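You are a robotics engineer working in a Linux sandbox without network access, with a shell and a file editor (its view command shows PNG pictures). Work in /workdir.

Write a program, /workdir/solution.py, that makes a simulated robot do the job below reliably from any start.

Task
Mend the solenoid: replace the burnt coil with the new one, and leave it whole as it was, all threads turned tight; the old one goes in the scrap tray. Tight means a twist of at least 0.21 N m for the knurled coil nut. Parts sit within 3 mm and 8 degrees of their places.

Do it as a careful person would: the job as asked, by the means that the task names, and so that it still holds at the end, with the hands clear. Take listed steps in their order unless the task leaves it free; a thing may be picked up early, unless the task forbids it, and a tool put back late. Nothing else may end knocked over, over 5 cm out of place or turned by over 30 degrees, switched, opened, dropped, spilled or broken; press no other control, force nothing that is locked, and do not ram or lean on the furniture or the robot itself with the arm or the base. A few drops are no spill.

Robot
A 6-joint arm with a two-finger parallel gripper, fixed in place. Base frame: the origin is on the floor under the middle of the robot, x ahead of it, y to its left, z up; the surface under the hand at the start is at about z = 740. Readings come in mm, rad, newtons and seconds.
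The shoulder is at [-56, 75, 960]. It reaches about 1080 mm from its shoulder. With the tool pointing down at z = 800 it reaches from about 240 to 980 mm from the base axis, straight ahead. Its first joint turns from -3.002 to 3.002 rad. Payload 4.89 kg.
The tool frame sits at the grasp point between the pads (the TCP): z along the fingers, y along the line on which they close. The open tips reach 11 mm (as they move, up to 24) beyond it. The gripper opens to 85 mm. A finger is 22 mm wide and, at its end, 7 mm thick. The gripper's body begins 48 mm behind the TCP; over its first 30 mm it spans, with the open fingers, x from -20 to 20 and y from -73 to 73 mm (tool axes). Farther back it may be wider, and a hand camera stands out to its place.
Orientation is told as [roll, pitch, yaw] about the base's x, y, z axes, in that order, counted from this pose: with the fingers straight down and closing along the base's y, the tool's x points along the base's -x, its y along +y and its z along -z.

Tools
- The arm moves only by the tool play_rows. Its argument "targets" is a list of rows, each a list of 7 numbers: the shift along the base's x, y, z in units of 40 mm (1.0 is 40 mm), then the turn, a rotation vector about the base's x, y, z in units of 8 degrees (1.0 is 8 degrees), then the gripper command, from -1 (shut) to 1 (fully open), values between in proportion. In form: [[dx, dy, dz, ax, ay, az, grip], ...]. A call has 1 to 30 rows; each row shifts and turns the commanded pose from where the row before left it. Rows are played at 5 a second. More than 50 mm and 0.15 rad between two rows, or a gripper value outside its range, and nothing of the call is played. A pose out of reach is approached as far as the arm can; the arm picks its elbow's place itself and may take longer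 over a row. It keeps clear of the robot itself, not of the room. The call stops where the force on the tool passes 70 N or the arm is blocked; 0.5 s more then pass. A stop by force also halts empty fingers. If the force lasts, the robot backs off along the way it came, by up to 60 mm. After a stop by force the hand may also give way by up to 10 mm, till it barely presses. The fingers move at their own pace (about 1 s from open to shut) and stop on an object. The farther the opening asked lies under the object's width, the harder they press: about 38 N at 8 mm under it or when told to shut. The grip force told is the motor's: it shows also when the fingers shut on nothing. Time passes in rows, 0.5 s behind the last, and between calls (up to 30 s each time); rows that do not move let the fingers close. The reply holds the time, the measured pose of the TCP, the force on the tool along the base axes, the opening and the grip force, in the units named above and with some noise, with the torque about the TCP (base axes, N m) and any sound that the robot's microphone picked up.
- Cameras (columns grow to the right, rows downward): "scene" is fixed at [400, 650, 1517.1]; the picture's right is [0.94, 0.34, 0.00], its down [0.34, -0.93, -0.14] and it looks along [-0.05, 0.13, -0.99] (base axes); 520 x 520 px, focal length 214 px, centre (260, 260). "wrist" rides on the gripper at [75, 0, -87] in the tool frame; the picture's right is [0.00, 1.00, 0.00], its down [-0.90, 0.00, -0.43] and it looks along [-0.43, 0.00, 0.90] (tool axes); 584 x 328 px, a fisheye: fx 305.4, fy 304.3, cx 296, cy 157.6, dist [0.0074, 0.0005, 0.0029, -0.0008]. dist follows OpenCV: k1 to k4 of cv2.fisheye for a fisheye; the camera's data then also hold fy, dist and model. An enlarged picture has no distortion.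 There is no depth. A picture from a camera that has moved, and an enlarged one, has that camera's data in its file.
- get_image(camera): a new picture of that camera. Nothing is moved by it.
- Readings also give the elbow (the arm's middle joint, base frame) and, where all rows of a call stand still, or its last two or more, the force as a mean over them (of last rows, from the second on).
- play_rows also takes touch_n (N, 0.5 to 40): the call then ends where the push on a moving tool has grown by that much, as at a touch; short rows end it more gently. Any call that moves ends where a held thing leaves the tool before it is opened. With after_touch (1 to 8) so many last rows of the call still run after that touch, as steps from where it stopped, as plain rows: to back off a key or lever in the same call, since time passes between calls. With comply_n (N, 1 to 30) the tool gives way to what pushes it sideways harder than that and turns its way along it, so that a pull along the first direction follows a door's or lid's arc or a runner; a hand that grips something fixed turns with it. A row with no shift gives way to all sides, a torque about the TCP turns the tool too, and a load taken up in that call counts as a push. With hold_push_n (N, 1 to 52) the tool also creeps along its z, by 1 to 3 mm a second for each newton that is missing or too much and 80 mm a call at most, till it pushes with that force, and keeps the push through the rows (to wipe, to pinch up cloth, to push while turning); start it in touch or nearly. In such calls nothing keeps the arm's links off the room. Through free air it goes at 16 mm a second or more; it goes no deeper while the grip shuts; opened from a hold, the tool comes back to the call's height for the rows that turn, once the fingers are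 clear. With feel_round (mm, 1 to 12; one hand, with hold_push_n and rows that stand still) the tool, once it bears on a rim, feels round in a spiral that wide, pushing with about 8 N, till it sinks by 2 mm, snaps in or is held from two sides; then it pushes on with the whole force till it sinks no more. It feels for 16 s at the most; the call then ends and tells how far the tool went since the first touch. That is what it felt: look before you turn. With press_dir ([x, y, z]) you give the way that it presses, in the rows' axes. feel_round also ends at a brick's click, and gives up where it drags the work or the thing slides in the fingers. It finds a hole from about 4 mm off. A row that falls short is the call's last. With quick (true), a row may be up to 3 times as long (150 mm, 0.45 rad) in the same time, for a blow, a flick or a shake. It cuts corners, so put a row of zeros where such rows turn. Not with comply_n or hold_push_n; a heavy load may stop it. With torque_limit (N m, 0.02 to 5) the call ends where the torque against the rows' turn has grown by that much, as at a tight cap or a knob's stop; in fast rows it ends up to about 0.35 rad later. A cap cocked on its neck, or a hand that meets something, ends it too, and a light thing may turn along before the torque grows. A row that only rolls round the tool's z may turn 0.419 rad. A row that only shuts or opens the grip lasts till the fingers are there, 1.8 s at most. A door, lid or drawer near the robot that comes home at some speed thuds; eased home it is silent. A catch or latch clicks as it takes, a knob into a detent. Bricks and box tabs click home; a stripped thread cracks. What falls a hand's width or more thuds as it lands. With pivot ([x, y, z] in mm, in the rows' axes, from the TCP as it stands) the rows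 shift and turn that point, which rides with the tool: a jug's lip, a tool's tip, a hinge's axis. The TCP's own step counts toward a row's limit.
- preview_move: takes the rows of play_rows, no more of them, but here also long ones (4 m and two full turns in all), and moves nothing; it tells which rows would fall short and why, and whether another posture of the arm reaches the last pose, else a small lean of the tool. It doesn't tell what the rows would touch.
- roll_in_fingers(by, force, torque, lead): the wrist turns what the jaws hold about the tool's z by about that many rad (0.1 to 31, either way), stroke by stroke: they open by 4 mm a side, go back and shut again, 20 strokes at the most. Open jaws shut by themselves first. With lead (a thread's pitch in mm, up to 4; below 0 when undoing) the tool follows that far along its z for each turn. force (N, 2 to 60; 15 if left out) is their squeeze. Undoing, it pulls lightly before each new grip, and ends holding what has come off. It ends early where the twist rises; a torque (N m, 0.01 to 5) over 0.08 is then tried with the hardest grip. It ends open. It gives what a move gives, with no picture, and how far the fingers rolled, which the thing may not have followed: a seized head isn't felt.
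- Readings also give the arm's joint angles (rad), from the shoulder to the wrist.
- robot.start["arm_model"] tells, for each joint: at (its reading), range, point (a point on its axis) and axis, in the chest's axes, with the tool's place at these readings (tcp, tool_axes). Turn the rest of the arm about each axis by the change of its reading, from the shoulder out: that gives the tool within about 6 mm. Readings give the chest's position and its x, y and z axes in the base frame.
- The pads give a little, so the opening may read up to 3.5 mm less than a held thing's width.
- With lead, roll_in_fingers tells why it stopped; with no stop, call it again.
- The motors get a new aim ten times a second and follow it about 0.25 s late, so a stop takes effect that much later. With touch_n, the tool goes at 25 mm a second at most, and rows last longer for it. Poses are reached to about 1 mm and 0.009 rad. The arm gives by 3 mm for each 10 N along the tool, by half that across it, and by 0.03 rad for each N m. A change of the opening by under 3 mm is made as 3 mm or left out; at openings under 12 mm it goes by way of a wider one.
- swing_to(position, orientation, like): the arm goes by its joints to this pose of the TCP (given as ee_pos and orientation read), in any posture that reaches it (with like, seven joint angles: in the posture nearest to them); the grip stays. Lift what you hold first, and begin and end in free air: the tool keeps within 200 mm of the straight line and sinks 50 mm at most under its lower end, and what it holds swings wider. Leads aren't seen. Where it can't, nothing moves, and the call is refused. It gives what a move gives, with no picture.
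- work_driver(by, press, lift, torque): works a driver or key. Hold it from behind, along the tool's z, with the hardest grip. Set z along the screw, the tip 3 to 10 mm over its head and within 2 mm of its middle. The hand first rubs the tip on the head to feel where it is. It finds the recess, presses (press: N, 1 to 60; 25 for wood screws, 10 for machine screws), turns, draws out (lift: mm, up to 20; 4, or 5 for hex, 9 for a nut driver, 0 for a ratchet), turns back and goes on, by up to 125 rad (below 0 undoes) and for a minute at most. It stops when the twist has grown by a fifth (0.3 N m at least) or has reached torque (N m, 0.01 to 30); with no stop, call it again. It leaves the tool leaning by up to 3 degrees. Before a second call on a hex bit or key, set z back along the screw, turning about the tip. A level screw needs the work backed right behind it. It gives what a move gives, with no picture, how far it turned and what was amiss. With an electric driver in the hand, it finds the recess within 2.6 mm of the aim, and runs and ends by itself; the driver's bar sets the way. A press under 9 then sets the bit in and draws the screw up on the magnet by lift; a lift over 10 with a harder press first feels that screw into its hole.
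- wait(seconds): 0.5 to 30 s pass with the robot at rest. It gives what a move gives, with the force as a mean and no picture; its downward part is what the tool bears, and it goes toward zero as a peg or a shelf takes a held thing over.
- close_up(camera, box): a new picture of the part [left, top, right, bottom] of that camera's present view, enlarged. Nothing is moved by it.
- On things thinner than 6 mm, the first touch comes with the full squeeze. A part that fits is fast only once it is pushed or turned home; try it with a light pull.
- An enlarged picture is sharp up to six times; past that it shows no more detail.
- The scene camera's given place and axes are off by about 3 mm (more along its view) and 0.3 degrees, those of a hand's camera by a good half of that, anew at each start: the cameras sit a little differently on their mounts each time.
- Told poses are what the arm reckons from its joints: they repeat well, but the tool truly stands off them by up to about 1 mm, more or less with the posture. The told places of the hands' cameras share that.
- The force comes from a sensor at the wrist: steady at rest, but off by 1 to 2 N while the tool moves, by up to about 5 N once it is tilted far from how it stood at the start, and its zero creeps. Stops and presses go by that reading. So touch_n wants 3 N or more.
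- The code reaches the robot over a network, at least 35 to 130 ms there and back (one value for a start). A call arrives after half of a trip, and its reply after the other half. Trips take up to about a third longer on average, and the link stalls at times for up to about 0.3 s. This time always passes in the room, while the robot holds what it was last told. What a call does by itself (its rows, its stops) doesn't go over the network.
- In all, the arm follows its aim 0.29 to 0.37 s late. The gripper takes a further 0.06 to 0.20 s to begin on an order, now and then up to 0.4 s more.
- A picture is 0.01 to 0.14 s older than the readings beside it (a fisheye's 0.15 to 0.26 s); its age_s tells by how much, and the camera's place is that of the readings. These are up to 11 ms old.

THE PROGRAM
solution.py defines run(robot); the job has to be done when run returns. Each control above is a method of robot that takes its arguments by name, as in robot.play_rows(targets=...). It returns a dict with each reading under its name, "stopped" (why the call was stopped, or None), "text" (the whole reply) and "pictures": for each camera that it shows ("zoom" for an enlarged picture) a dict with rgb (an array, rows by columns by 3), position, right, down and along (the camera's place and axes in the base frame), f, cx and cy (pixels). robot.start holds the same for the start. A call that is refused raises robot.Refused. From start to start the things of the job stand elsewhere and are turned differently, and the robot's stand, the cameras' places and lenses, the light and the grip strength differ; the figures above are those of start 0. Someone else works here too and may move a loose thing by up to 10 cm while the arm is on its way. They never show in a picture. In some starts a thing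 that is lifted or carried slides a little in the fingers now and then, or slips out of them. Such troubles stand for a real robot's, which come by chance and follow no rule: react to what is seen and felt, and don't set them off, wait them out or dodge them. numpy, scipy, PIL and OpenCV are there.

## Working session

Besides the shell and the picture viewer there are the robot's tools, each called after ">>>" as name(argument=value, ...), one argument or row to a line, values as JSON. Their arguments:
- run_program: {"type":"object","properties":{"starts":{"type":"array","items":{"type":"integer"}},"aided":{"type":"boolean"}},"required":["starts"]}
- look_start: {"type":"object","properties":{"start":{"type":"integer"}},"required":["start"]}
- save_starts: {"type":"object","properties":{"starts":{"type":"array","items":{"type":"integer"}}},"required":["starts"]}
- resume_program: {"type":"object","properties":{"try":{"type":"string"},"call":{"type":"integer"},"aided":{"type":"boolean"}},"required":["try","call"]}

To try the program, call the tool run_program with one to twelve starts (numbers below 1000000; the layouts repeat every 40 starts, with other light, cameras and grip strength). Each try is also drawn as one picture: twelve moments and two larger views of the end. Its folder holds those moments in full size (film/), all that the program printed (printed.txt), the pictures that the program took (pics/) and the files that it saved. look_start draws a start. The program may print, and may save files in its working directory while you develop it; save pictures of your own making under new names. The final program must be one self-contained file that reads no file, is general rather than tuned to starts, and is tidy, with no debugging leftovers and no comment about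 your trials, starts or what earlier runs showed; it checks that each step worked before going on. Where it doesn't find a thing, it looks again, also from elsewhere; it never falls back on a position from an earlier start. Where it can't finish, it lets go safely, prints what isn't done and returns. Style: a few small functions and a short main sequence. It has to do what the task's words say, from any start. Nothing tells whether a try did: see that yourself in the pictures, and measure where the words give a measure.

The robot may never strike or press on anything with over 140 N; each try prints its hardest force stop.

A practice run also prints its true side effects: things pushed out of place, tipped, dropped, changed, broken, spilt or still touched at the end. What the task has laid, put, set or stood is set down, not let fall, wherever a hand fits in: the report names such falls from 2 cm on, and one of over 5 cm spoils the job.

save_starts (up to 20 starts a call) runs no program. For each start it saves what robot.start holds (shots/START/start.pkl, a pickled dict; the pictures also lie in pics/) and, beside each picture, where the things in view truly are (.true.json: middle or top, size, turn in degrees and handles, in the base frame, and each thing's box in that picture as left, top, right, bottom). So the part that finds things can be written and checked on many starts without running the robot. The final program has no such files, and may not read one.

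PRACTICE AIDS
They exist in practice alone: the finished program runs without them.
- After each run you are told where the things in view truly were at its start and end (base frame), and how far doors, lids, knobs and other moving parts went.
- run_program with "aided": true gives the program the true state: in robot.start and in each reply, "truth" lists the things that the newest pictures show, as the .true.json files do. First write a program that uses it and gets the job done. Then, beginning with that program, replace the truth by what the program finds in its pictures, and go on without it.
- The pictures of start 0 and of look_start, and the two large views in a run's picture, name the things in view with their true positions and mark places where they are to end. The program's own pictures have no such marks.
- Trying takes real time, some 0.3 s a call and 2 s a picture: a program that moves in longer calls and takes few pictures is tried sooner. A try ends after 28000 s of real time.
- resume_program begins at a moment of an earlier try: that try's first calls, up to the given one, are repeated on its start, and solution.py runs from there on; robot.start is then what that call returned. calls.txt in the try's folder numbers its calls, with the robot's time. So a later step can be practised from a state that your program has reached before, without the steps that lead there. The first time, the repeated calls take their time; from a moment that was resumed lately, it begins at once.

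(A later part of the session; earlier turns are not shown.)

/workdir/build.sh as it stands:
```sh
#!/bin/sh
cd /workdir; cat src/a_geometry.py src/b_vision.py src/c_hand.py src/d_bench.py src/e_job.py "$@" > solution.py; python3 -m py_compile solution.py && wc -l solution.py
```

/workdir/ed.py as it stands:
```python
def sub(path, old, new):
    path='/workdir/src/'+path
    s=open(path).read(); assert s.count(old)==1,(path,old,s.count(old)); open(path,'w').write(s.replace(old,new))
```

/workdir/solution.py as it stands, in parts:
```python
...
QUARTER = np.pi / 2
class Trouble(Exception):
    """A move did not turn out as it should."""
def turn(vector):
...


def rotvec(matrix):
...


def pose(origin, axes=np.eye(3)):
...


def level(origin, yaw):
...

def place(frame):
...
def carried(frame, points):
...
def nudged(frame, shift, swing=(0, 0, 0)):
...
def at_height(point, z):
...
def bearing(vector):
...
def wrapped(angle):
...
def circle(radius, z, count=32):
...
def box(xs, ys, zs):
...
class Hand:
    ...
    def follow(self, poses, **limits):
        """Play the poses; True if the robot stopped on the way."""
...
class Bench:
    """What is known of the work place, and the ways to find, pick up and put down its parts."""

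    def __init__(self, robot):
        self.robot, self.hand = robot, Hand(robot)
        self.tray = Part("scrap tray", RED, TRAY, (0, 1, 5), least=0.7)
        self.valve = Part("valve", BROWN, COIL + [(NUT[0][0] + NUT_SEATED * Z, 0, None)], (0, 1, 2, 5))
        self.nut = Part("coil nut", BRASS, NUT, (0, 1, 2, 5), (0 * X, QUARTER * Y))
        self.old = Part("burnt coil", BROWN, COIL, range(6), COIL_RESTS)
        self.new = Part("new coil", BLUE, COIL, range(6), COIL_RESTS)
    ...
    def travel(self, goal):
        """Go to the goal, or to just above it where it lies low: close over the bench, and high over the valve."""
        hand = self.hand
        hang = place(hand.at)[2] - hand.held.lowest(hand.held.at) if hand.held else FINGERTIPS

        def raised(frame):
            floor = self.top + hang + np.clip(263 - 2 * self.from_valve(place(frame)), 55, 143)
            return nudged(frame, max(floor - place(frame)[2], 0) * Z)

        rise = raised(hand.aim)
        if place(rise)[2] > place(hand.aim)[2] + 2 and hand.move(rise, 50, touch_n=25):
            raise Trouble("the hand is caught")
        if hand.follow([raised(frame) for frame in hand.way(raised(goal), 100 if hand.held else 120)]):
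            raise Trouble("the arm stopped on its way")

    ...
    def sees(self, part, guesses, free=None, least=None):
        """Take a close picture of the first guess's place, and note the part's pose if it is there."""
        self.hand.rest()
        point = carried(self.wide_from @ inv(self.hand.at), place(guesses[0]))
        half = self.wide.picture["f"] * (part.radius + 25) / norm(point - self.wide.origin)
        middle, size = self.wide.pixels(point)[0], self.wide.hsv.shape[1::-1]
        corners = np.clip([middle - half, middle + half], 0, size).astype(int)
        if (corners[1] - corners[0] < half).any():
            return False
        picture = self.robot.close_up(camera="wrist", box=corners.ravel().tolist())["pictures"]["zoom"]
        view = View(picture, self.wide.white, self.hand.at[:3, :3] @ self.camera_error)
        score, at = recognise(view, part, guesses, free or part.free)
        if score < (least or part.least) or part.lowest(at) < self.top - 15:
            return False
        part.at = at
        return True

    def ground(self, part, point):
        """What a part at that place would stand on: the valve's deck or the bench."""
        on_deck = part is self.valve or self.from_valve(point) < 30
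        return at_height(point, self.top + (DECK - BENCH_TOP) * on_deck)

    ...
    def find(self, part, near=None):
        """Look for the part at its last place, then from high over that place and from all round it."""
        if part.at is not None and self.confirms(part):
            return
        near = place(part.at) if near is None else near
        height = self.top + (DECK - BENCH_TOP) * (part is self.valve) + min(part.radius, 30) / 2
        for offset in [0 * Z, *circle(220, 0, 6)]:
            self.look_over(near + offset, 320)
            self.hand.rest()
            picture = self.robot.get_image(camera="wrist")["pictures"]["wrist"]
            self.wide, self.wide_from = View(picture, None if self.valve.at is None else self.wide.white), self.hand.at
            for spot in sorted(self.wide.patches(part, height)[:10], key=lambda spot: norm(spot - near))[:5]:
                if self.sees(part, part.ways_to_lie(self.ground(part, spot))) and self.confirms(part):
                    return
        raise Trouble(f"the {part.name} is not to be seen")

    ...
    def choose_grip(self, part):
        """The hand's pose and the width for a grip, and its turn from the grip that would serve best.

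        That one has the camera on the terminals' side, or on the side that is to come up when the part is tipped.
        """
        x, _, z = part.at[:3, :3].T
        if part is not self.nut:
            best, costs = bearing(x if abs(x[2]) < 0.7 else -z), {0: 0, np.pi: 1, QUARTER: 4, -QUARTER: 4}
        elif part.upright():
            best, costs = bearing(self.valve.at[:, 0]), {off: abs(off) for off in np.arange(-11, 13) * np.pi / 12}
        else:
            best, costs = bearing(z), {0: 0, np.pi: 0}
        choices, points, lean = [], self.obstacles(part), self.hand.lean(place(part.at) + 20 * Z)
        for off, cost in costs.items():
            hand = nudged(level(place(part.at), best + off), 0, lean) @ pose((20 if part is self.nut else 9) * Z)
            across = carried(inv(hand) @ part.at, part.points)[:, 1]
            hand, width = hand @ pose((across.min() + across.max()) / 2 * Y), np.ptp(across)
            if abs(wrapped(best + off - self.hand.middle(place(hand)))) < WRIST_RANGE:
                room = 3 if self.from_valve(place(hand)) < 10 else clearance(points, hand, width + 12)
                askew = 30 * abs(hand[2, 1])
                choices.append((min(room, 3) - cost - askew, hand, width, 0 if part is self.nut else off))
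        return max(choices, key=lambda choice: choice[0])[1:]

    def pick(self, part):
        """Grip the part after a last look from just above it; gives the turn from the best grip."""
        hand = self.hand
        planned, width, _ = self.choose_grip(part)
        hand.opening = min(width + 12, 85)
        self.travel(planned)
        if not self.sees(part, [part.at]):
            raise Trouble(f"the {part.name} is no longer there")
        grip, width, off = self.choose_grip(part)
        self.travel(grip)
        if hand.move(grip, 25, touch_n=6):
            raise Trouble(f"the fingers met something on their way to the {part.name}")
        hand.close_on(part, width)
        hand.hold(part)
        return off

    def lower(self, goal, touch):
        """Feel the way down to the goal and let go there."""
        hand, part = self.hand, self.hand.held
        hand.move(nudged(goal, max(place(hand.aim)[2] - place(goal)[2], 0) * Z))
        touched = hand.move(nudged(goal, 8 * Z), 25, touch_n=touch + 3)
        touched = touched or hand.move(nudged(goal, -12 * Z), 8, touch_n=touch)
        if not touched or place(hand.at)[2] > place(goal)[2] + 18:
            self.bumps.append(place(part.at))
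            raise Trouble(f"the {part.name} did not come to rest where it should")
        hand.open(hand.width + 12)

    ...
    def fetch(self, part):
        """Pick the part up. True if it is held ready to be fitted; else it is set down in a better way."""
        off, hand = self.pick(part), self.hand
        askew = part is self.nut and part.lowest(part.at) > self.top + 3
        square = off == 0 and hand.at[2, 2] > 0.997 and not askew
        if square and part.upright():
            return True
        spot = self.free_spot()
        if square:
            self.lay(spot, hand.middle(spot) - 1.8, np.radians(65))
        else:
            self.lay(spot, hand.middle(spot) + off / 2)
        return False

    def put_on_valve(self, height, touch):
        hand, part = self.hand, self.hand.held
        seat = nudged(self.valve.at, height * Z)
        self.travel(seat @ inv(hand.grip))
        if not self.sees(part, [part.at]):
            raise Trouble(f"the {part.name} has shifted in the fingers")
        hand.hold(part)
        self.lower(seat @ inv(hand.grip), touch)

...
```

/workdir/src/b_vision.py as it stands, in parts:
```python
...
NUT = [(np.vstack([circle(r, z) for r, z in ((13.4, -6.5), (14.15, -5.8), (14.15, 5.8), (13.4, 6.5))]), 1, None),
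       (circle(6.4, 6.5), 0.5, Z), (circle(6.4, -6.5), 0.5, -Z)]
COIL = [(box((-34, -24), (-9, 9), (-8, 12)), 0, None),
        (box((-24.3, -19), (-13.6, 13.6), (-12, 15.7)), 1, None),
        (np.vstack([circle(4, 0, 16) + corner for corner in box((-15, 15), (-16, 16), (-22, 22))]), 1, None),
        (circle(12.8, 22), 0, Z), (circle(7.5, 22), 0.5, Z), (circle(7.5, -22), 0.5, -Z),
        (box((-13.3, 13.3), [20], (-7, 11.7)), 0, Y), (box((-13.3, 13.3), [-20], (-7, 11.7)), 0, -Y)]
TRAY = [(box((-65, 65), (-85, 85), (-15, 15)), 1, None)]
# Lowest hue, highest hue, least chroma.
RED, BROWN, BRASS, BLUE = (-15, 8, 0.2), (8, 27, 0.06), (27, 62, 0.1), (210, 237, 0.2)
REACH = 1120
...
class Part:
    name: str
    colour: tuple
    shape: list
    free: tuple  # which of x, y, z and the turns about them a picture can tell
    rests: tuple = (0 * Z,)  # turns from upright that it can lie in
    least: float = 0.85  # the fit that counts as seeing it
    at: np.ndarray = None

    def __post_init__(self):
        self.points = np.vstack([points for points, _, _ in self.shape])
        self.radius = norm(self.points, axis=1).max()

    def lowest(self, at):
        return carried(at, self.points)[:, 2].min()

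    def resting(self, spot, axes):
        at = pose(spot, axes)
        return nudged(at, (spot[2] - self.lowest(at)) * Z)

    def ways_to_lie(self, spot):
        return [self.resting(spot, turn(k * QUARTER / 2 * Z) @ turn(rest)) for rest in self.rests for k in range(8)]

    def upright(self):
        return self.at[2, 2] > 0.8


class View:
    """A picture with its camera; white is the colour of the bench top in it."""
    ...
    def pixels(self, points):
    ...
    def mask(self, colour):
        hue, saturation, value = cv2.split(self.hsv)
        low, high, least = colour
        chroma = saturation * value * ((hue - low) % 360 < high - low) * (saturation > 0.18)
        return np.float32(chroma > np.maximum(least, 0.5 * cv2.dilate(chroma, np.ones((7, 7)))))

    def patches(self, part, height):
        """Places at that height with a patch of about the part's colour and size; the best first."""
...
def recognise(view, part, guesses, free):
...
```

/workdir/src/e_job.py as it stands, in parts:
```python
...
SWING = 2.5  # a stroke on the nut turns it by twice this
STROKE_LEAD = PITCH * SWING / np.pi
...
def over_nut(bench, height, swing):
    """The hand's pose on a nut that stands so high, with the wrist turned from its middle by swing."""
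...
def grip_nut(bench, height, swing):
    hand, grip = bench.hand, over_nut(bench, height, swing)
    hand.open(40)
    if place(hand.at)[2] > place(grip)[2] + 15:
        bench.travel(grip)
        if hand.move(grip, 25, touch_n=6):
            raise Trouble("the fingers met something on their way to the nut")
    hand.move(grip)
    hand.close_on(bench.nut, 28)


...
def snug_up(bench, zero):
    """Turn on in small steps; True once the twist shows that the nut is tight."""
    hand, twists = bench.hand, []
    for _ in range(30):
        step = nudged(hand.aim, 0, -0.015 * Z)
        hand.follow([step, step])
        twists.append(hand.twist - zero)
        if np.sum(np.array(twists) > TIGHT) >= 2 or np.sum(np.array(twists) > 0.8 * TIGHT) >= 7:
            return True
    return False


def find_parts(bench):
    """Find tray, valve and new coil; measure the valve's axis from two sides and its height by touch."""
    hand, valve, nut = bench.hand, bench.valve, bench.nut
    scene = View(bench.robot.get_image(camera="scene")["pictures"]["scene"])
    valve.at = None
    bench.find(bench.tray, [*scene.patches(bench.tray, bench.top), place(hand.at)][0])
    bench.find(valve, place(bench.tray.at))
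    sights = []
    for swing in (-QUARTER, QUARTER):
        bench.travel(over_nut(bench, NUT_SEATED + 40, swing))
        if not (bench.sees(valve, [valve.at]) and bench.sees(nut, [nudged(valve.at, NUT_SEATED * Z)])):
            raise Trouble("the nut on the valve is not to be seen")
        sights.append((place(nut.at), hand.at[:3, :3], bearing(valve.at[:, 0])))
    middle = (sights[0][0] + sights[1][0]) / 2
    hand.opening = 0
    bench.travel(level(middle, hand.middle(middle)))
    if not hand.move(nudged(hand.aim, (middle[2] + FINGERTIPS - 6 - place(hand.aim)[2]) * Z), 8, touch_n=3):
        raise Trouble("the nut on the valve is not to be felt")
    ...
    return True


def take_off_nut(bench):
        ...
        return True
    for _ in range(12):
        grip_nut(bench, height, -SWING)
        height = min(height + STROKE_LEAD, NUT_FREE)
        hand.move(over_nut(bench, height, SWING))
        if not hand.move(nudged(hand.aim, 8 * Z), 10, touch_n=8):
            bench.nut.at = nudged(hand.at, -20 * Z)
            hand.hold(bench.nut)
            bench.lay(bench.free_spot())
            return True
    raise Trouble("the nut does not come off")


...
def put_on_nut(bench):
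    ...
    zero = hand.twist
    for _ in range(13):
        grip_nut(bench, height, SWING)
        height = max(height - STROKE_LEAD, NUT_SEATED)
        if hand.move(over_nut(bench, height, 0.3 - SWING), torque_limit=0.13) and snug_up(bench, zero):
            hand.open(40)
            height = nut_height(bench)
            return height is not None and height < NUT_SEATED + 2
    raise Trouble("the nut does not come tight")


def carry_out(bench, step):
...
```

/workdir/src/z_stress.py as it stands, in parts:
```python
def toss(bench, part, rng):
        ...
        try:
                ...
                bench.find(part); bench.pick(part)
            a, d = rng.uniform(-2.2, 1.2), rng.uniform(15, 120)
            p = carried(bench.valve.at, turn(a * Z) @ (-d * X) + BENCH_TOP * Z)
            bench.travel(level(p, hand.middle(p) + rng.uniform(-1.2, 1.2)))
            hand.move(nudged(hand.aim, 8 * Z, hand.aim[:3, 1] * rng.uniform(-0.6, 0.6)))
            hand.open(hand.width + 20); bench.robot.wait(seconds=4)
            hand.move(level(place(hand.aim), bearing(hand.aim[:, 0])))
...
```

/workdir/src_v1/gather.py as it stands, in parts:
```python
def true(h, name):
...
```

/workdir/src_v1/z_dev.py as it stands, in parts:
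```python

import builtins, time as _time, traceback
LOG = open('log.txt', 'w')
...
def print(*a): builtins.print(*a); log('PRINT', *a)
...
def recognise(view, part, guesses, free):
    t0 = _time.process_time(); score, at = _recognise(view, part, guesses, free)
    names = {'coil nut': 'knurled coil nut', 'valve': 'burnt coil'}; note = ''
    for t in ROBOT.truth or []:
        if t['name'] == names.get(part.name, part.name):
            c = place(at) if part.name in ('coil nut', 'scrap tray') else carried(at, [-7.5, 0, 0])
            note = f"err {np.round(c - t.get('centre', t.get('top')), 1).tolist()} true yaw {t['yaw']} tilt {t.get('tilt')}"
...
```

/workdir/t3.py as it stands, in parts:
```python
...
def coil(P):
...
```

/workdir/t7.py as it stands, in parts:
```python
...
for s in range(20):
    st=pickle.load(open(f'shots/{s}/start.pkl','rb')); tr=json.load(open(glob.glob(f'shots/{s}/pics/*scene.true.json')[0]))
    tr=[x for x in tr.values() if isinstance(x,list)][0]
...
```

```bash
cd /workdir && python3 - <<'E'
from ed import sub
sub('b_vision.py','''# Lowest hue, highest hue, least chroma.
RED, BROWN, BRASS, BLUE = (-15, 8, 0.2), (8, 27, 0.06), (27, 62, 0.1), (210, 237, 0.2)''','''# Lowest hue, highest hue, least saturation.
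RED, BROWN, BRASS, BLUE = (-15, 8, 0.35), (8, 27, 0.18), (27, 62, 0.2), (210, 237, 0.37)''')
sub('b_vision.py','''(saturation > 0.18)
        return np.float32(chroma > np.maximum(least,''','''(saturation > least)
        return np.float32(chroma > np.maximum(0.04,''')
sub('b_vision.py','least: float = 0.85','least: float = 0.8')
sub('b_vision.py','''    at: np.ndarray = None
''','''    bulk: np.ndarray = None  # points to keep clear of, if not those of its shape
    at: np.ndarray = None
''')
E
cat > src/c_hand.py <<'E'


FINGERTIPS = 23.5  # beyond the grasp point
WRIST_RANGE = 2.75


class Hand:
    """The gripper. In its frame the fingers point along -z and close along y, and the camera sits towards -x."""

    def __init__(self, robot):
        self.robot, self.opening, self.held, self.grip = robot, 85, None, None
        self.read(robot.start)
        self.aim = self.at
        self.skew = wrapped(robot.start["joint angles"][0] - bearing(place(self.at)))

    def read(self, reply):
        self.at = pose(reply["ee_pos"], Rotation.from_euler("xyz", reply["orientation"]).as_matrix())
        self.width, self.twist = reply["gripper_width"], reply["ft_torque"][2]

    def middle(self, point):
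        """The yaw that leaves the wrist in the middle of its range."""
        return bearing(point) + self.skew

    def coordinates(self, frame):
        """Place, tilt and yaw, the yaw counted so that the wrist stays within its range."""
        tilt, middle = Rotation.align_vectors(frame[:3, 2], Z)[0].as_rotvec(), self.middle(place(frame))
        return np.r_[place(frame), tilt, middle + wrapped(bearing(turn(-tilt) @ frame[:3, 0]) - middle)]

    def way(self, *goals, speed=150):
        """Poses from the present aim through the goals, five to the second."""
        points = [self.coordinates(self.aim)]
        for end in map(self.coordinates, goals):
            change = end - points[-1]
            count = int(max(norm(change[:3]) * 5 / speed, norm(change[3:]) / 0.135)) + 1
            points += list(np.linspace(points[-1], end, count + 1)[1:])
        return [pose(p[:3], turn(p[3:6]) @ turn(p[6] * Z)) for p in points[1:]]

    def rows(self, poses):
        return [[*(place(b) - place(a)) / 40, *np.degrees(rotvec(b @ inv(a))) / 8, self.opening / 42.5 - 1]
                for a, b in zip([self.aim] + poses, poses)]

    def move(self, *goals, speed=150, **limits):
        """Go through the goals; True if the robot stopped on the way."""
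        poses = self.way(*goals, speed=speed)
        for first in range(0, len(poses), 30):
            lot = poses[first:first + 30]
            reply = self.robot.play_rows(targets=self.rows(lot), **limits)
            self.read(reply)
            shift, swing = place(self.at) - place(lot[-1]), rotvec(self.at @ inv(lot[-1]))
            self.aim = nudged(lot[-1], shift * (1 if norm(shift) > 1.5 else 0.3),
                              swing * (1 if norm(swing) > 0.015 else 0.3))
            if self.held:
                self.held.at = self.at @ self.grip
                if self.width < 10 or "left the tool" in (reply["stopped"] or ""):
                    name, self.held = self.held.name, None
                    self.robot.wait(seconds=4)
                    raise Trouble(f"the {name} slipped out of the fingers")
            if reply["stopped"]:
                return True
        return False

    def rest(self):
        self.move(self.aim, self.aim)

    def lean(self, point):
        """The turn by which the fingers have to lean outwards to reach the point from above."""
        outwards = turn(bearing(point) * Z) @ X
        for angle in np.radians([0, 3, 6, 9, 12, 16, 20, 25, 30, 36]):
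            swing = angle * np.cross(outwards, Z)
            above = nudged(level(point, self.middle(point)), 65 * Z + 5 * outwards, swing)
            if "would fall short" not in self.robot.preview_move(targets=self.rows(self.way(above)[::-4][::-1])):
                return swing
        raise Trouble("the place is out of reach")

    def open(self, opening):
        self.held, self.opening = None, min(opening, 85)
        self.move(*[self.aim] * 3)

    def close_on(self, part, width):
        self.open(0)
        if abs(self.width - width) > 5:
            raise Trouble(f"the fingers missed the {part.name}")

    def hold(self, part):
        if part.shape is NUT and part.upright():
            part.at = level(place(part.at), bearing(self.at[:, 0]))
        self.held, self.grip = part, inv(self.at) @ part.at
E
cat > src/d_bench.py <<'E'


# Heights over the middle of a seated coil.
BENCH_TOP, DECK, NUT_SEATED, NUT_FREE = -92, -22, 28.5, 38.5
# Tops of the valve's plate, body and coil.
VALVE_TOPS = np.vstack([box(np.linspace(*xs, 12), np.linspace(*ys, 18), [z]) for xs, ys, z in
                        (((-45, 45), (-75, 75), -81), ((-38, 38), (-54, 54), -24), ((-34, 19), (-20, 20), 35))])
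TRAY_RIM = np.vstack([box((-65, 65), np.arange(-85, 86, 5), [15]), box(np.arange(-65, 66, 5), (-85, 85), [15])])
COIL_RESTS = (0 * X, QUARTER * X, -QUARTER * X, QUARTER * Y, -0.7 * Y, np.pi * X)


def gaps(points, hand, opening, load=None):
    """How far each point lies beside, and how far under, the fingers, knuckles, body, camera and load of a hand."""
    half = opening / 2
    blocks = [(-11, 11, half, half + 9, -FINGERTIPS), (-12, 12, half, half + 16, -2), (-18, 18, half, half + 33, 18),
              (-20, 20, 0, 68, 48), (-40, 40, 0, 45, 78), (-100, 0, 0, 30, 65)]
    if load is not None:
        blocks.append((load[:, 0].min(), load[:, 0].max(), 0, np.abs(load[:, 1]).max(), load[:, 2].min()))
    x0, x1, y0, y1, z0 = np.transpose(blocks)[..., None]
    x, y, z = carried(inv(hand), points).T
    return np.max([x0 - x, x - x1, y0 - np.abs(y), np.abs(y) - y1], axis=0), z0 - z


class Bench:
    """What is known of the work place, and the ways to find, pick up and put down its parts."""

    def __init__(self, robot):
        self.robot, self.hand = robot, Hand(robot)
        self.tray = Part("scrap tray", RED, TRAY, (0, 1, 5), least=0.7, bulk=TRAY_RIM)
        self.valve = Part("valve", BROWN, COIL + [(NUT[0][0] + NUT_SEATED * Z, 0, None)], (0, 1, 2, 5), bulk=VALVE_TOPS)
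        self.nut = Part("coil nut", BRASS, NUT, (0, 1, 2, 5), (0 * X, QUARTER * Y), least=0.85)
        self.old = Part("burnt coil", BROWN, COIL, range(6), COIL_RESTS)
        self.new = Part("new coil", BLUE, COIL, range(6), COIL_RESTS)
        self.top, self.camera_error, self.bumps = 740.0, np.zeros(3), [np.zeros(3)]
        self.wide, self.wide_from = View(robot.start["pictures"]["wrist"]), self.hand.at

    def from_valve(self, point):
        return np.inf if self.valve.at is None else norm((point - place(self.valve.at))[:2])

    def obstacles(self, but):
        known = [part for part in (self.valve, self.tray, self.nut, self.old, self.new) if part.at is not None]
        return np.vstack([carried(part.at, part.points if part.bulk is None else part.bulk)
                          for part in known if part is not but] + self.bumps)

    def raised(self, frame):
        """The pose, as high as it takes to clear the bench and what stands on it; with a load, no higher."""
        hand, points = self.hand, self.obstacles(self.hand.held)
        load = carried(hand.grip, hand.held.points) if hand.held else box((-11, 11), [hand.width / 2], [-FINGERTIPS])
        lift = self.top + (20 if hand.held in (self.nut, self.new) else 55) - carried(frame, load)[:, 2].min()
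        frame = nudged(frame, (lift if hand.held else max(lift, 0)) * Z)
        while True:
            aside, under = gaps(points, frame, hand.width, load)
            if (under + 2 * np.maximum(aside - 12, 0)).min() > 12:
                return frame
            frame = pose(place(frame) + 3 * Z, frame)

    def travel(self, *goals):
        """Go through the goals, or just above them where they lie low."""
        hand, rise = self.hand, self.raised(self.hand.aim)
        if place(rise)[2] > place(hand.aim)[2] + 4 and hand.move(rise, speed=50, touch_n=25):
            raise Trouble("the hand is caught")
        if hand.move(*map(self.raised, hand.way(*map(self.raised, goals), speed=125)), speed=240):
            raise Trouble("the arm stopped on its way")

    def look_over(self, point, height=185):
        spot = at_height(point * np.clip(norm(point[:2]), 380, 1000 - 0.55 * height) / norm(point[:2]), self.top + height)
        self.travel(level(spot, self.hand.middle(spot)))
        self.hand.opening = 85

    def sees(self, part, guesses, free=None, least=None):
        """Take a close picture of the first guess's place, and note the part's pose if it is there."""
        self.hand.rest()
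        point = carried(self.wide_from @ inv(self.hand.at), place(guesses[0]))
        half = self.wide.picture["f"] * (part.radius + 25) / norm(point - self.wide.origin)
        middle, size = self.wide.pixels(point)[0], self.wide.hsv.shape[1::-1]
        corners = np.clip([middle - half, middle + half], 0, size).astype(int)
        if (corners[1] - corners[0] < half).any():
            return False
        picture = self.robot.close_up(camera="wrist", box=corners.ravel().tolist())["pictures"]["zoom"]
        view = View(picture, self.wide.white, self.hand.at[:3, :3] @ self.camera_error)
        score, at = recognise(view, part, guesses, free or part.free)
        if score < (least or part.least) or part.lowest(at) < self.top - 15:
            return False
        part.at = at
        return True

    def ground(self, part, point):
        """What a part at that place would stand on: the valve's deck or the bench."""
        on_deck = part is self.valve or self.from_valve(point) < 30
        return at_height(point, self.top + (DECK - BENCH_TOP) * on_deck)

    def confirms(self, part):
        point = place(part.at)
        self.look_over(point)
        return self.sees(part, part.ways_to_lie(self.ground(part, point)) + [part.at])

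    def find(self, part, near=None):
        """Look for the part at its last place, then from high over that place and from all round it."""
        if part.at is not None and self.confirms(part):
            return
        near = place(part.at) if near is None else near
        height = self.top + (DECK - BENCH_TOP) * (part is self.valve) + min(part.radius, 30) / 2
        for offset in [0 * Z, *circle(220, 0, 6)]:
            self.look_over(near + offset, 320)
            self.hand.rest()
            picture = self.robot.get_image(camera="wrist")["pictures"]["wrist"]
            self.wide, self.wide_from = View(picture, None if self.valve.at is None else self.wide.white), self.hand.at
            for spot in sorted(self.wide.patches(part, height)[:10], key=lambda spot: norm(spot - near))[:5]:
                if self.sees(part, part.ways_to_lie(self.ground(part, spot))) and self.confirms(part):
                    return
        raise Trouble(f"the {part.name} is not to be seen")

    def choose_grip(self, part):
        """The hand's pose and the width for a grip, and its turn from the grip that would serve best.

        That one has the camera on the terminals' side, or on the side that is to come up when the part is tipped.
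        """
        x, _, z = part.at[:3, :3].T
        if part is not self.nut:
            best, costs = bearing(x if abs(x[2]) < 0.7 else -z), {0: 0, np.pi: 1, QUARTER: 4, -QUARTER: 4}
        elif part.upright():
            best, costs = bearing(self.valve.at[:, 0]), {off: abs(off) for off in np.arange(-11, 13) * np.pi / 12}
        else:
            best, costs = bearing(z), {0: 0, np.pi: 0}
        choices, points, lean = [], self.obstacles(part), self.hand.lean(place(part.at) + 20 * Z)
        for off, cost in costs.items():
            hand = nudged(level(place(part.at), best + off), 0, lean) @ pose((20 if part is self.nut else 9) * Z)
            across = carried(inv(hand) @ part.at, part.points)[:, 1]
            hand, width = hand @ pose((across.min() + across.max()) / 2 * Y), np.ptp(across)
            if abs(wrapped(best + off - self.hand.middle(place(hand)))) < WRIST_RANGE:
                room = 3 if self.from_valve(place(hand)) < 10 else np.maximum(*gaps(points, hand, width + 12)).min()
                askew = 30 * abs(hand[2, 1])
                choices.append((min(room, 3) - cost - askew, hand, width, 0 if part is self.nut else off))
        return max(choices, key=lambda choice: choice[0])[1:]

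    def pick(self, part):
        """Grip the part after a last look from just above it; gives the turn from the best grip."""
        hand = self.hand
        planned, width, _ = self.choose_grip(part)
        hand.opening = min(width + 12, 85)
        self.travel(planned)
        if not (self.sees(part, [part.at]) or self.sees(part, [part.at], free=(0, 1, 5), least=0.6)):
            raise Trouble(f"the {part.name} is no longer there")
        grip, width, off = self.choose_grip(part)
        hand.opening = min(width + 12, 85)
        self.travel(grip)
        if hand.move(grip, speed=25, touch_n=6):
            raise Trouble(f"the fingers met something on their way to the {part.name}")
        hand.close_on(part, width)
        hand.hold(part)
        return off

    def lower(self, goal, touch):
        """Feel the way down to the goal and let go there."""
        hand, part = self.hand, self.hand.held
        above = pose(at_height(place(goal), place(hand.aim)[2]), goal)
        touched = hand.move(above, nudged(goal, 6 * Z), speed=25, touch_n=touch + 3)
        touched = touched or hand.move(nudged(goal, -12 * Z), speed=8, touch_n=touch)
        if not touched or place(hand.at)[2] > place(goal)[2] + 18:
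            self.bumps.append(place(part.at))
            raise Trouble(f"the {part.name} did not come to rest where it should")
        hand.open(hand.width + 12)

    def lay(self, spot, swing=None, tip=0.0):
        """Set the held part down on a spot, with the wrist turned from its middle by swing and tipped camera up."""
        hand, middle, lean = self.hand, self.hand.middle(spot), self.hand.lean(spot + 40 * Z)
        as_it_is = np.clip(wrapped(bearing(hand.aim[:, 0]) - middle), -2.6, 2.6)
        goals = [hand.held.resting(spot, turn(lean) @ turn((middle + yaw) * Z) @ turn(pitch * Y) @ hand.grip[:3, :3])
                 @ inv(hand.grip) for yaw, pitch in ((as_it_is, 0), (as_it_is if swing is None else swing, tip))]
        self.travel(*goals)
        self.lower(goals[-1], 4)

    def free_spot(self, side=0.0):
        """A place with room for the held part, in front of the valve or that far round to its left."""
        points = self.obstacles(self.hand.held)
        spots = [carried(self.valve.at, turn(-(side + angle) * Z) @ (-far * X) + BENCH_TOP * Z)
                 for far in (130, 160, 190) for angle in (0, 0.35, -0.35, 0.7, -0.7)]
        return max(spots, key=lambda spot: min(norm((points - spot)[:, :2], axis=1).min(), 70))

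    def fetch(self, part):
        """Pick the part up. True if it is held ready to be fitted; else it is set down in a better way."""
        off, hand = self.pick(part), self.hand
        askew = part is self.nut and part.lowest(part.at) > self.top + 3
        square = off == 0 and hand.at[2, 2] > 0.997 and not askew
        if square and part.upright():
            return True
        if square:
            self.lay(self.free_spot(), -1.8, np.radians(65))  # tipped this way, the hand points away from the forearm
        else:
            self.lay(self.free_spot(), off / 2)
        return False

    def put_on_valve(self, height, touch):
        hand, part = self.hand, self.hand.held
        seat = nudged(self.valve.at, height * Z)
        self.travel(pose(place(hand.aim), seat @ inv(hand.grip)), seat @ inv(hand.grip))
        if not self.sees(part, [part.at]):
            raise Trouble(f"the {part.name} has shifted in the fingers")
        hand.hold(part)
        self.lower(seat @ inv(hand.grip), touch)

    def let_go(self):
        if self.hand.held:
            self.lay(self.free_spot(), 0)
        elif self.hand.opening == 0:
            self.hand.open(self.hand.width + 12)
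E
python3 - <<'E'
from ed import sub
sub('e_job.py','hand.move(grip, 25, touch_n=6)','hand.move(grip, speed=25, touch_n=6)')
sub('e_job.py','hand.follow([step, step])','hand.move(step, step)')
sub('e_job.py','* Z), 8, touch_n=3)','* Z), speed=8, touch_n=3)')
sub('e_job.py','''    for _ in range(12):
        grip_nut(bench, height, -SWING)
        height = min(height + STROKE_LEAD, NUT_FREE)
        hand.move(over_nut(bench, height, SWING))
        if not hand.move(nudged(hand.aim, 8 * Z), 10, touch_n=8):
            bench.nut.at = nudged(hand.at, -20 * Z)
            hand.hold(bench.nut)
            bench.lay(bench.free_spot())
            return True
''','''    for _ in range(13):
        grip_nut(bench, height, -SWING)
        if not hand.move(nudged(hand.aim, 8 * Z), speed=10, touch_n=8):
            bench.nut.at = nudged(hand.at, -20 * Z)
            hand.hold(bench.nut)
            bench.lay(bench.free_spot(1.2))
            return True
        height = min(height + STROKE_LEAD, NUT_FREE)
        hand.move(over_nut(bench, height, SWING))
''')
sub('z_stress.py','rng.uniform(-2.2, 1.2), rng.uniform(15, 120)','rng.uniform(-2.4, 0.2), rng.uniform(75, 150)')
sub('z_stress.py','rng.uniform(-0.6, 0.6)','rng.uniform(-0.5, 0.5)')
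sub('z_stress.py','hand.width + 20','hand.width + 6')
E
./build.sh src/z_dev.py
cat > t10.py <<'E'
import pickle,json,time,numpy as np
exec(open('solution.py').read().split('import builtins')[0])
class R: pass
for s in range(20):
    r=R(); r.start=pickle.load(open(f'shots/{s}/start.pkl','rb')); b=Bench(r)
    T={t['name']:t for f in('scene','wrist') for t in (lambda d:d if isinstance(d,list) else d['things'])(json.load(open(f'shots/{s}/pics/000_{f}.true.json')))}
    P=View(r.start['pictures']['scene']).patches(b.tray,740); print(len(P),round(norm((P[0]-T['scrap tray']['top'])[:2])),end=' | ')
print()
b.valve.at=level([573,643,832],np.pi/4); b.tray.at=level([735,509,755],np.pi/4); b.hand.width=40
h=b.hand; h.aim=h.at=level([450,760,771],-1); b.new.at=level([450,760,762],-1); h.hold(b.new); h.aim=b.raised(h.aim)
g=b.valve.at@inv(h.grip); t=time.time()
W=h.way(*map(b.raised,h.way(*map(b.raised,(pose(place(h.aim),g),g)),speed=125)),speed=240); print(time.time()-t)
print([(round(b.from_valve(place(w))),round(b.new.lowest(w@h.grip)-740)) for w in W]); A=np.array(h.rows(W)); print(norm(A[:,:3],axis=1).max()*40,np.radians(norm(A[:,3:6],axis=1).max()*8))
E
python3 t10.py
```

```text
688 solution.py
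1 8 | 1 39 | 1 64 | 1 21 | 1 22 | 1 50 | 1 47 | 1 21 | 1 63 | 1 52 | 1 92 | 1 15 | 1 55 | 1 57 | 1 17 | 1 28 | 1 29 | 1 68 | Traceback (most recent call last):
  File "/workdir/t10.py", line 7, in <module>
    P=View(r.start['pictures']['scene']).patches(b.tray,740); print(len(P),round(norm((P[0]-T['scrap tray']['top'])[:2])),end=' | ')
                                                                                            ~~~~~~~~~~~~~~~^^^^^^^
KeyError: 'top'
```

```bash
cd /workdir && ls && cat build.sh && cat src/a_geometry.py src/b_vision.py
```

```text
__pycache__
brief.sh
build.sh
dump.py
ed.py
ev.py
falls.py
fk.py
hue.py
keep_016.py
lib0.py
lib1.py
mkset.py
mont.py
pics
probe1.py
rep.sh
runs
set.pkl
shots
solution.py
src
src_v1
start0
t1.py
t10.py
t2.py
t3.py
t4.py
t5.py
t6.py
t7.py
t8.py
t9.py
v
vt.py
#!/bin/sh
cd /workdir; cat src/a_geometry.py src/b_vision.py src/c_hand.py src/d_bench.py src/e_job.py "$@" > solution.py; python3 -m py_compile solution.py && wc -l solution.py
"""Replace the burnt coil of a solenoid valve. Lengths are in mm, angles in rad, poses are 4 x 4 matrices."""
from dataclasses import dataclass

import cv2
import numpy as np
from numpy.linalg import inv, norm
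from scipy.spatial.transform import Rotation

X, Y, Z = np.eye(3)
QUARTER = np.pi / 2


class Trouble(Exception):
    """A move did not turn out as it should."""


def turn(vector):
    return Rotation.from_rotvec(vector).as_matrix()


def rotvec(matrix):
    return Rotation.from_matrix(matrix[:3, :3]).as_rotvec()


def pose(origin, axes=np.eye(3)):
    frame = np.eye(4)
    frame[:3, :3], frame[:3, 3] = axes[:3, :3], origin
    return frame


def level(origin, yaw):
    return pose(origin, turn(yaw * Z))


def place(frame):
    return frame[:3, 3]


def carried(frame, points):
    return np.asarray(points, float) @ frame[:3, :3].T + place(frame)


def nudged(frame, shift, swing=(0, 0, 0)):
    return pose(place(frame) + shift, turn(swing) @ frame[:3, :3])


def at_height(point, z):
    return np.array([point[0], point[1], z], float)


def bearing(vector):
    return np.arctan2(vector[1], vector[0])


def wrapped(angle):
    return (angle + np.pi) % (2 * np.pi) - np.pi


def circle(radius, z, count=32):
    angles = np.linspace(0, 2 * np.pi, count, endpoint=False)
    return np.c_[radius * np.cos(angles), radius * np.sin(angles), np.full(count, z)]


def box(xs, ys, zs):
    return np.stack(np.meshgrid(xs, ys, zs), -1).reshape(-1, 3).astype(float)


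# A shape is a list of convex patches: points, share of the part's colour (0.5: either way), the way it faces.
NUT = [(np.vstack([circle(r, z) for r, z in ((13.4, -6.5), (14.15, -5.8), (14.15, 5.8), (13.4, 6.5))]), 1, None),
       (circle(6.4, 6.5), 0.5, Z), (circle(6.4, -6.5), 0.5, -Z)]
COIL = [(box((-34, -24), (-9, 9), (-8, 12)), 0, None),
        (box((-24.3, -19), (-13.6, 13.6), (-12, 15.7)), 1, None),
        (np.vstack([circle(4, 0, 16) + corner for corner in box((-15, 15), (-16, 16), (-22, 22))]), 1, None),
        (circle(12.8, 22), 0, Z), (circle(7.5, 22), 0.5, Z), (circle(7.5, -22), 0.5, -Z),
        (box((-13.3, 13.3), [20], (-7, 11.7)), 0, Y), (box((-13.3, 13.3), [-20], (-7, 11.7)), 0, -Y)]
TRAY = [(box((-65, 65), (-85, 85), (-15, 15)), 1, None)]
# Lowest hue, highest hue, least saturation.
RED, BROWN, BRASS, BLUE = (-15, 8, 0.35), (8, 27, 0.18), (27, 62, 0.2), (210, 237, 0.37)
REACH = 1120


@dataclass(eq=False)
class Part:
    name: str
    colour: tuple
    shape: list
    free: tuple  # which of x, y, z and the turns about them a picture can tell
    rests: tuple = (0 * Z,)  # turns from upright that it can lie in
    least: float = 0.8  # the fit that counts as seeing it
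    bulk: np.ndarray = None  # points to keep clear of, if not those of its shape
    at: np.ndarray = None

    def __post_init__(self):
        self.points = np.vstack([points for points, _, _ in self.shape])
        self.radius = norm(self.points, axis=1).max()

    def lowest(self, at):
        return carried(at, self.points)[:, 2].min()

    def resting(self, spot, axes):
        at = pose(spot, axes)
        return nudged(at, (spot[2] - self.lowest(at)) * Z)

    def ways_to_lie(self, spot):
        return [self.resting(spot, turn(k * QUARTER / 2 * Z) @ turn(rest)) for rest in self.rests for k in range(8)]

    def upright(self):
        return self.at[2, 2] > 0.8


class View:
    """A picture with its camera; white is the colour of the bench top in it."""

    def __init__(self, picture, white=None, offset=0):
        self.picture = picture
        self.axes = np.array([picture["right"], picture["down"], picture["along"]], float)
        self.origin = np.array(picture["position"], float) + offset
        self.white = np.median(picture["rgb"], axis=(0, 1)) if white is None else white
        balanced = cv2.GaussianBlur(np.float32(picture["rgb"] / self.white), (0, 0), 1.0)
        self.hsv = cv2.cvtColor(balanced, cv2.COLOR_RGB2HSV)

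    def pixels(self, points):
        x, y, depth = self.axes @ (np.reshape(points, (-1, 3)) - self.origin).T
        f, scale = self.picture["f"], 1 / np.maximum(depth, 1.0)
        if self.picture.get("model") == "fisheye":
            aside = np.hypot(x, y) + 1e-9
            angle = np.arctan2(aside, depth)
            scale = angle * np.polyval([*self.picture["dist"][::-1], 1], angle ** 2) / aside
        return np.c_[f * scale * x + self.picture["cx"], self.picture.get("fy", f) * scale * y + self.picture["cy"]]

    def mask(self, colour):
        hue, saturation, value = cv2.split(self.hsv)
        low, high, least = colour
        chroma = saturation * value * ((hue - low) % 360 < high - low) * (saturation > least)
        return np.float32(chroma > np.maximum(0.04, 0.5 * cv2.dilate(chroma, np.ones((7, 7)))))

    def patches(self, part, height):
        """Places at that height with a patch of about the part's colour and size; the best first."""
        steps = np.arange(-REACH, REACH, 4)
        grid = box(steps, steps, [height])
        where = np.float32(self.pixels(grid)).reshape(len(steps), len(steps), 2)
        plan = cv2.remap(self.mask(part.colour), where, None, cv2.INTER_LINEAR)
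        score = cv2.GaussianBlur(plan, (0, 0), part.radius / 8) - cv2.GaussianBlur(plan, (0, 0), part.radius / 3)
        peaks = (score > 0.08) & (score == cv2.dilate(score, np.ones((9, 9))))
        found = grid[peaks.ravel()][np.argsort(-score[peaks])]
        return [spot for spot in found if norm(spot[:2]) < REACH]

    def draw(self, shape, at):
        canvas = np.zeros(self.hsv.shape[:2], np.uint8)
        eye = carried(inv(at), self.origin)
        for points, share, facing in shape:
            if facing is None or facing @ (eye - points[0]) > 0:
                outline = cv2.convexHull(np.int32(self.pixels(carried(at, points)) * 16))
                cv2.fillConvexPoly(canvas, outline, int(200 * share), shift=4)
        return canvas


def softened(image, blur):
    small = cv2.resize(image, None, fx=0.25, fy=0.25, interpolation=cv2.INTER_AREA)
    return cv2.GaussianBlur(np.float32(small), (0, 0), blur / 4).ravel()


def fit(view, mask, shape, at, free, blurs):
    """Shift and turn a shape till its drawing covers the mask. Gives how well it does (1 at best) and the pose."""
    def drawn(step=np.zeros(6)):
        return view.draw(shape, nudged(at, step[:3], step[3:]))

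    def misfit():
        drawing = drawn()
        return (200 * mask - drawing) * (drawing != 100)

    for blur in blurs:
        steps = np.diag([1, 1, 1, 0.05, 0.05, 0.05])[list(free)] * blur / 8
        slopes = np.array([softened(drawn(step), blur) - softened(drawn(-step), blur) for step in steps]) / 2
        normal = slopes @ slopes.T
        normal += np.eye(len(steps)) * (1e-3 * normal.diagonal().mean() + 1)
        step = np.clip(np.linalg.solve(normal, slopes @ softened(misfit(), blur)), -3, 3) @ steps
        at = nudged(at, step[:3], step[3:])
    near = cv2.dilate(view.draw([(points, 1, None) for points, _, _ in shape], at), np.ones((25, 25))) > 0
    return 1 - (np.abs(misfit())[near].sum() + 1) / (drawn().sum() + 1), at


def recognise(view, part, guesses, free):
    mask = view.mask(part.colour)
    if len(guesses) > 1:
        rough = [fit(view, mask, part.shape, guess, (0, 1, 5), (48, 32, 24, 16, 8)) for guess in guesses]
        guesses = [at for _, at in sorted(rough, key=lambda result: -result[0])[:6]]
    fine = [fit(view, mask, part.shape, guess, free, (24, 24, 16, 16, 8, 8, 8, 4, 4, 4)) for guess in guesses]
    return max(fine, key=lambda result: result[0])
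```

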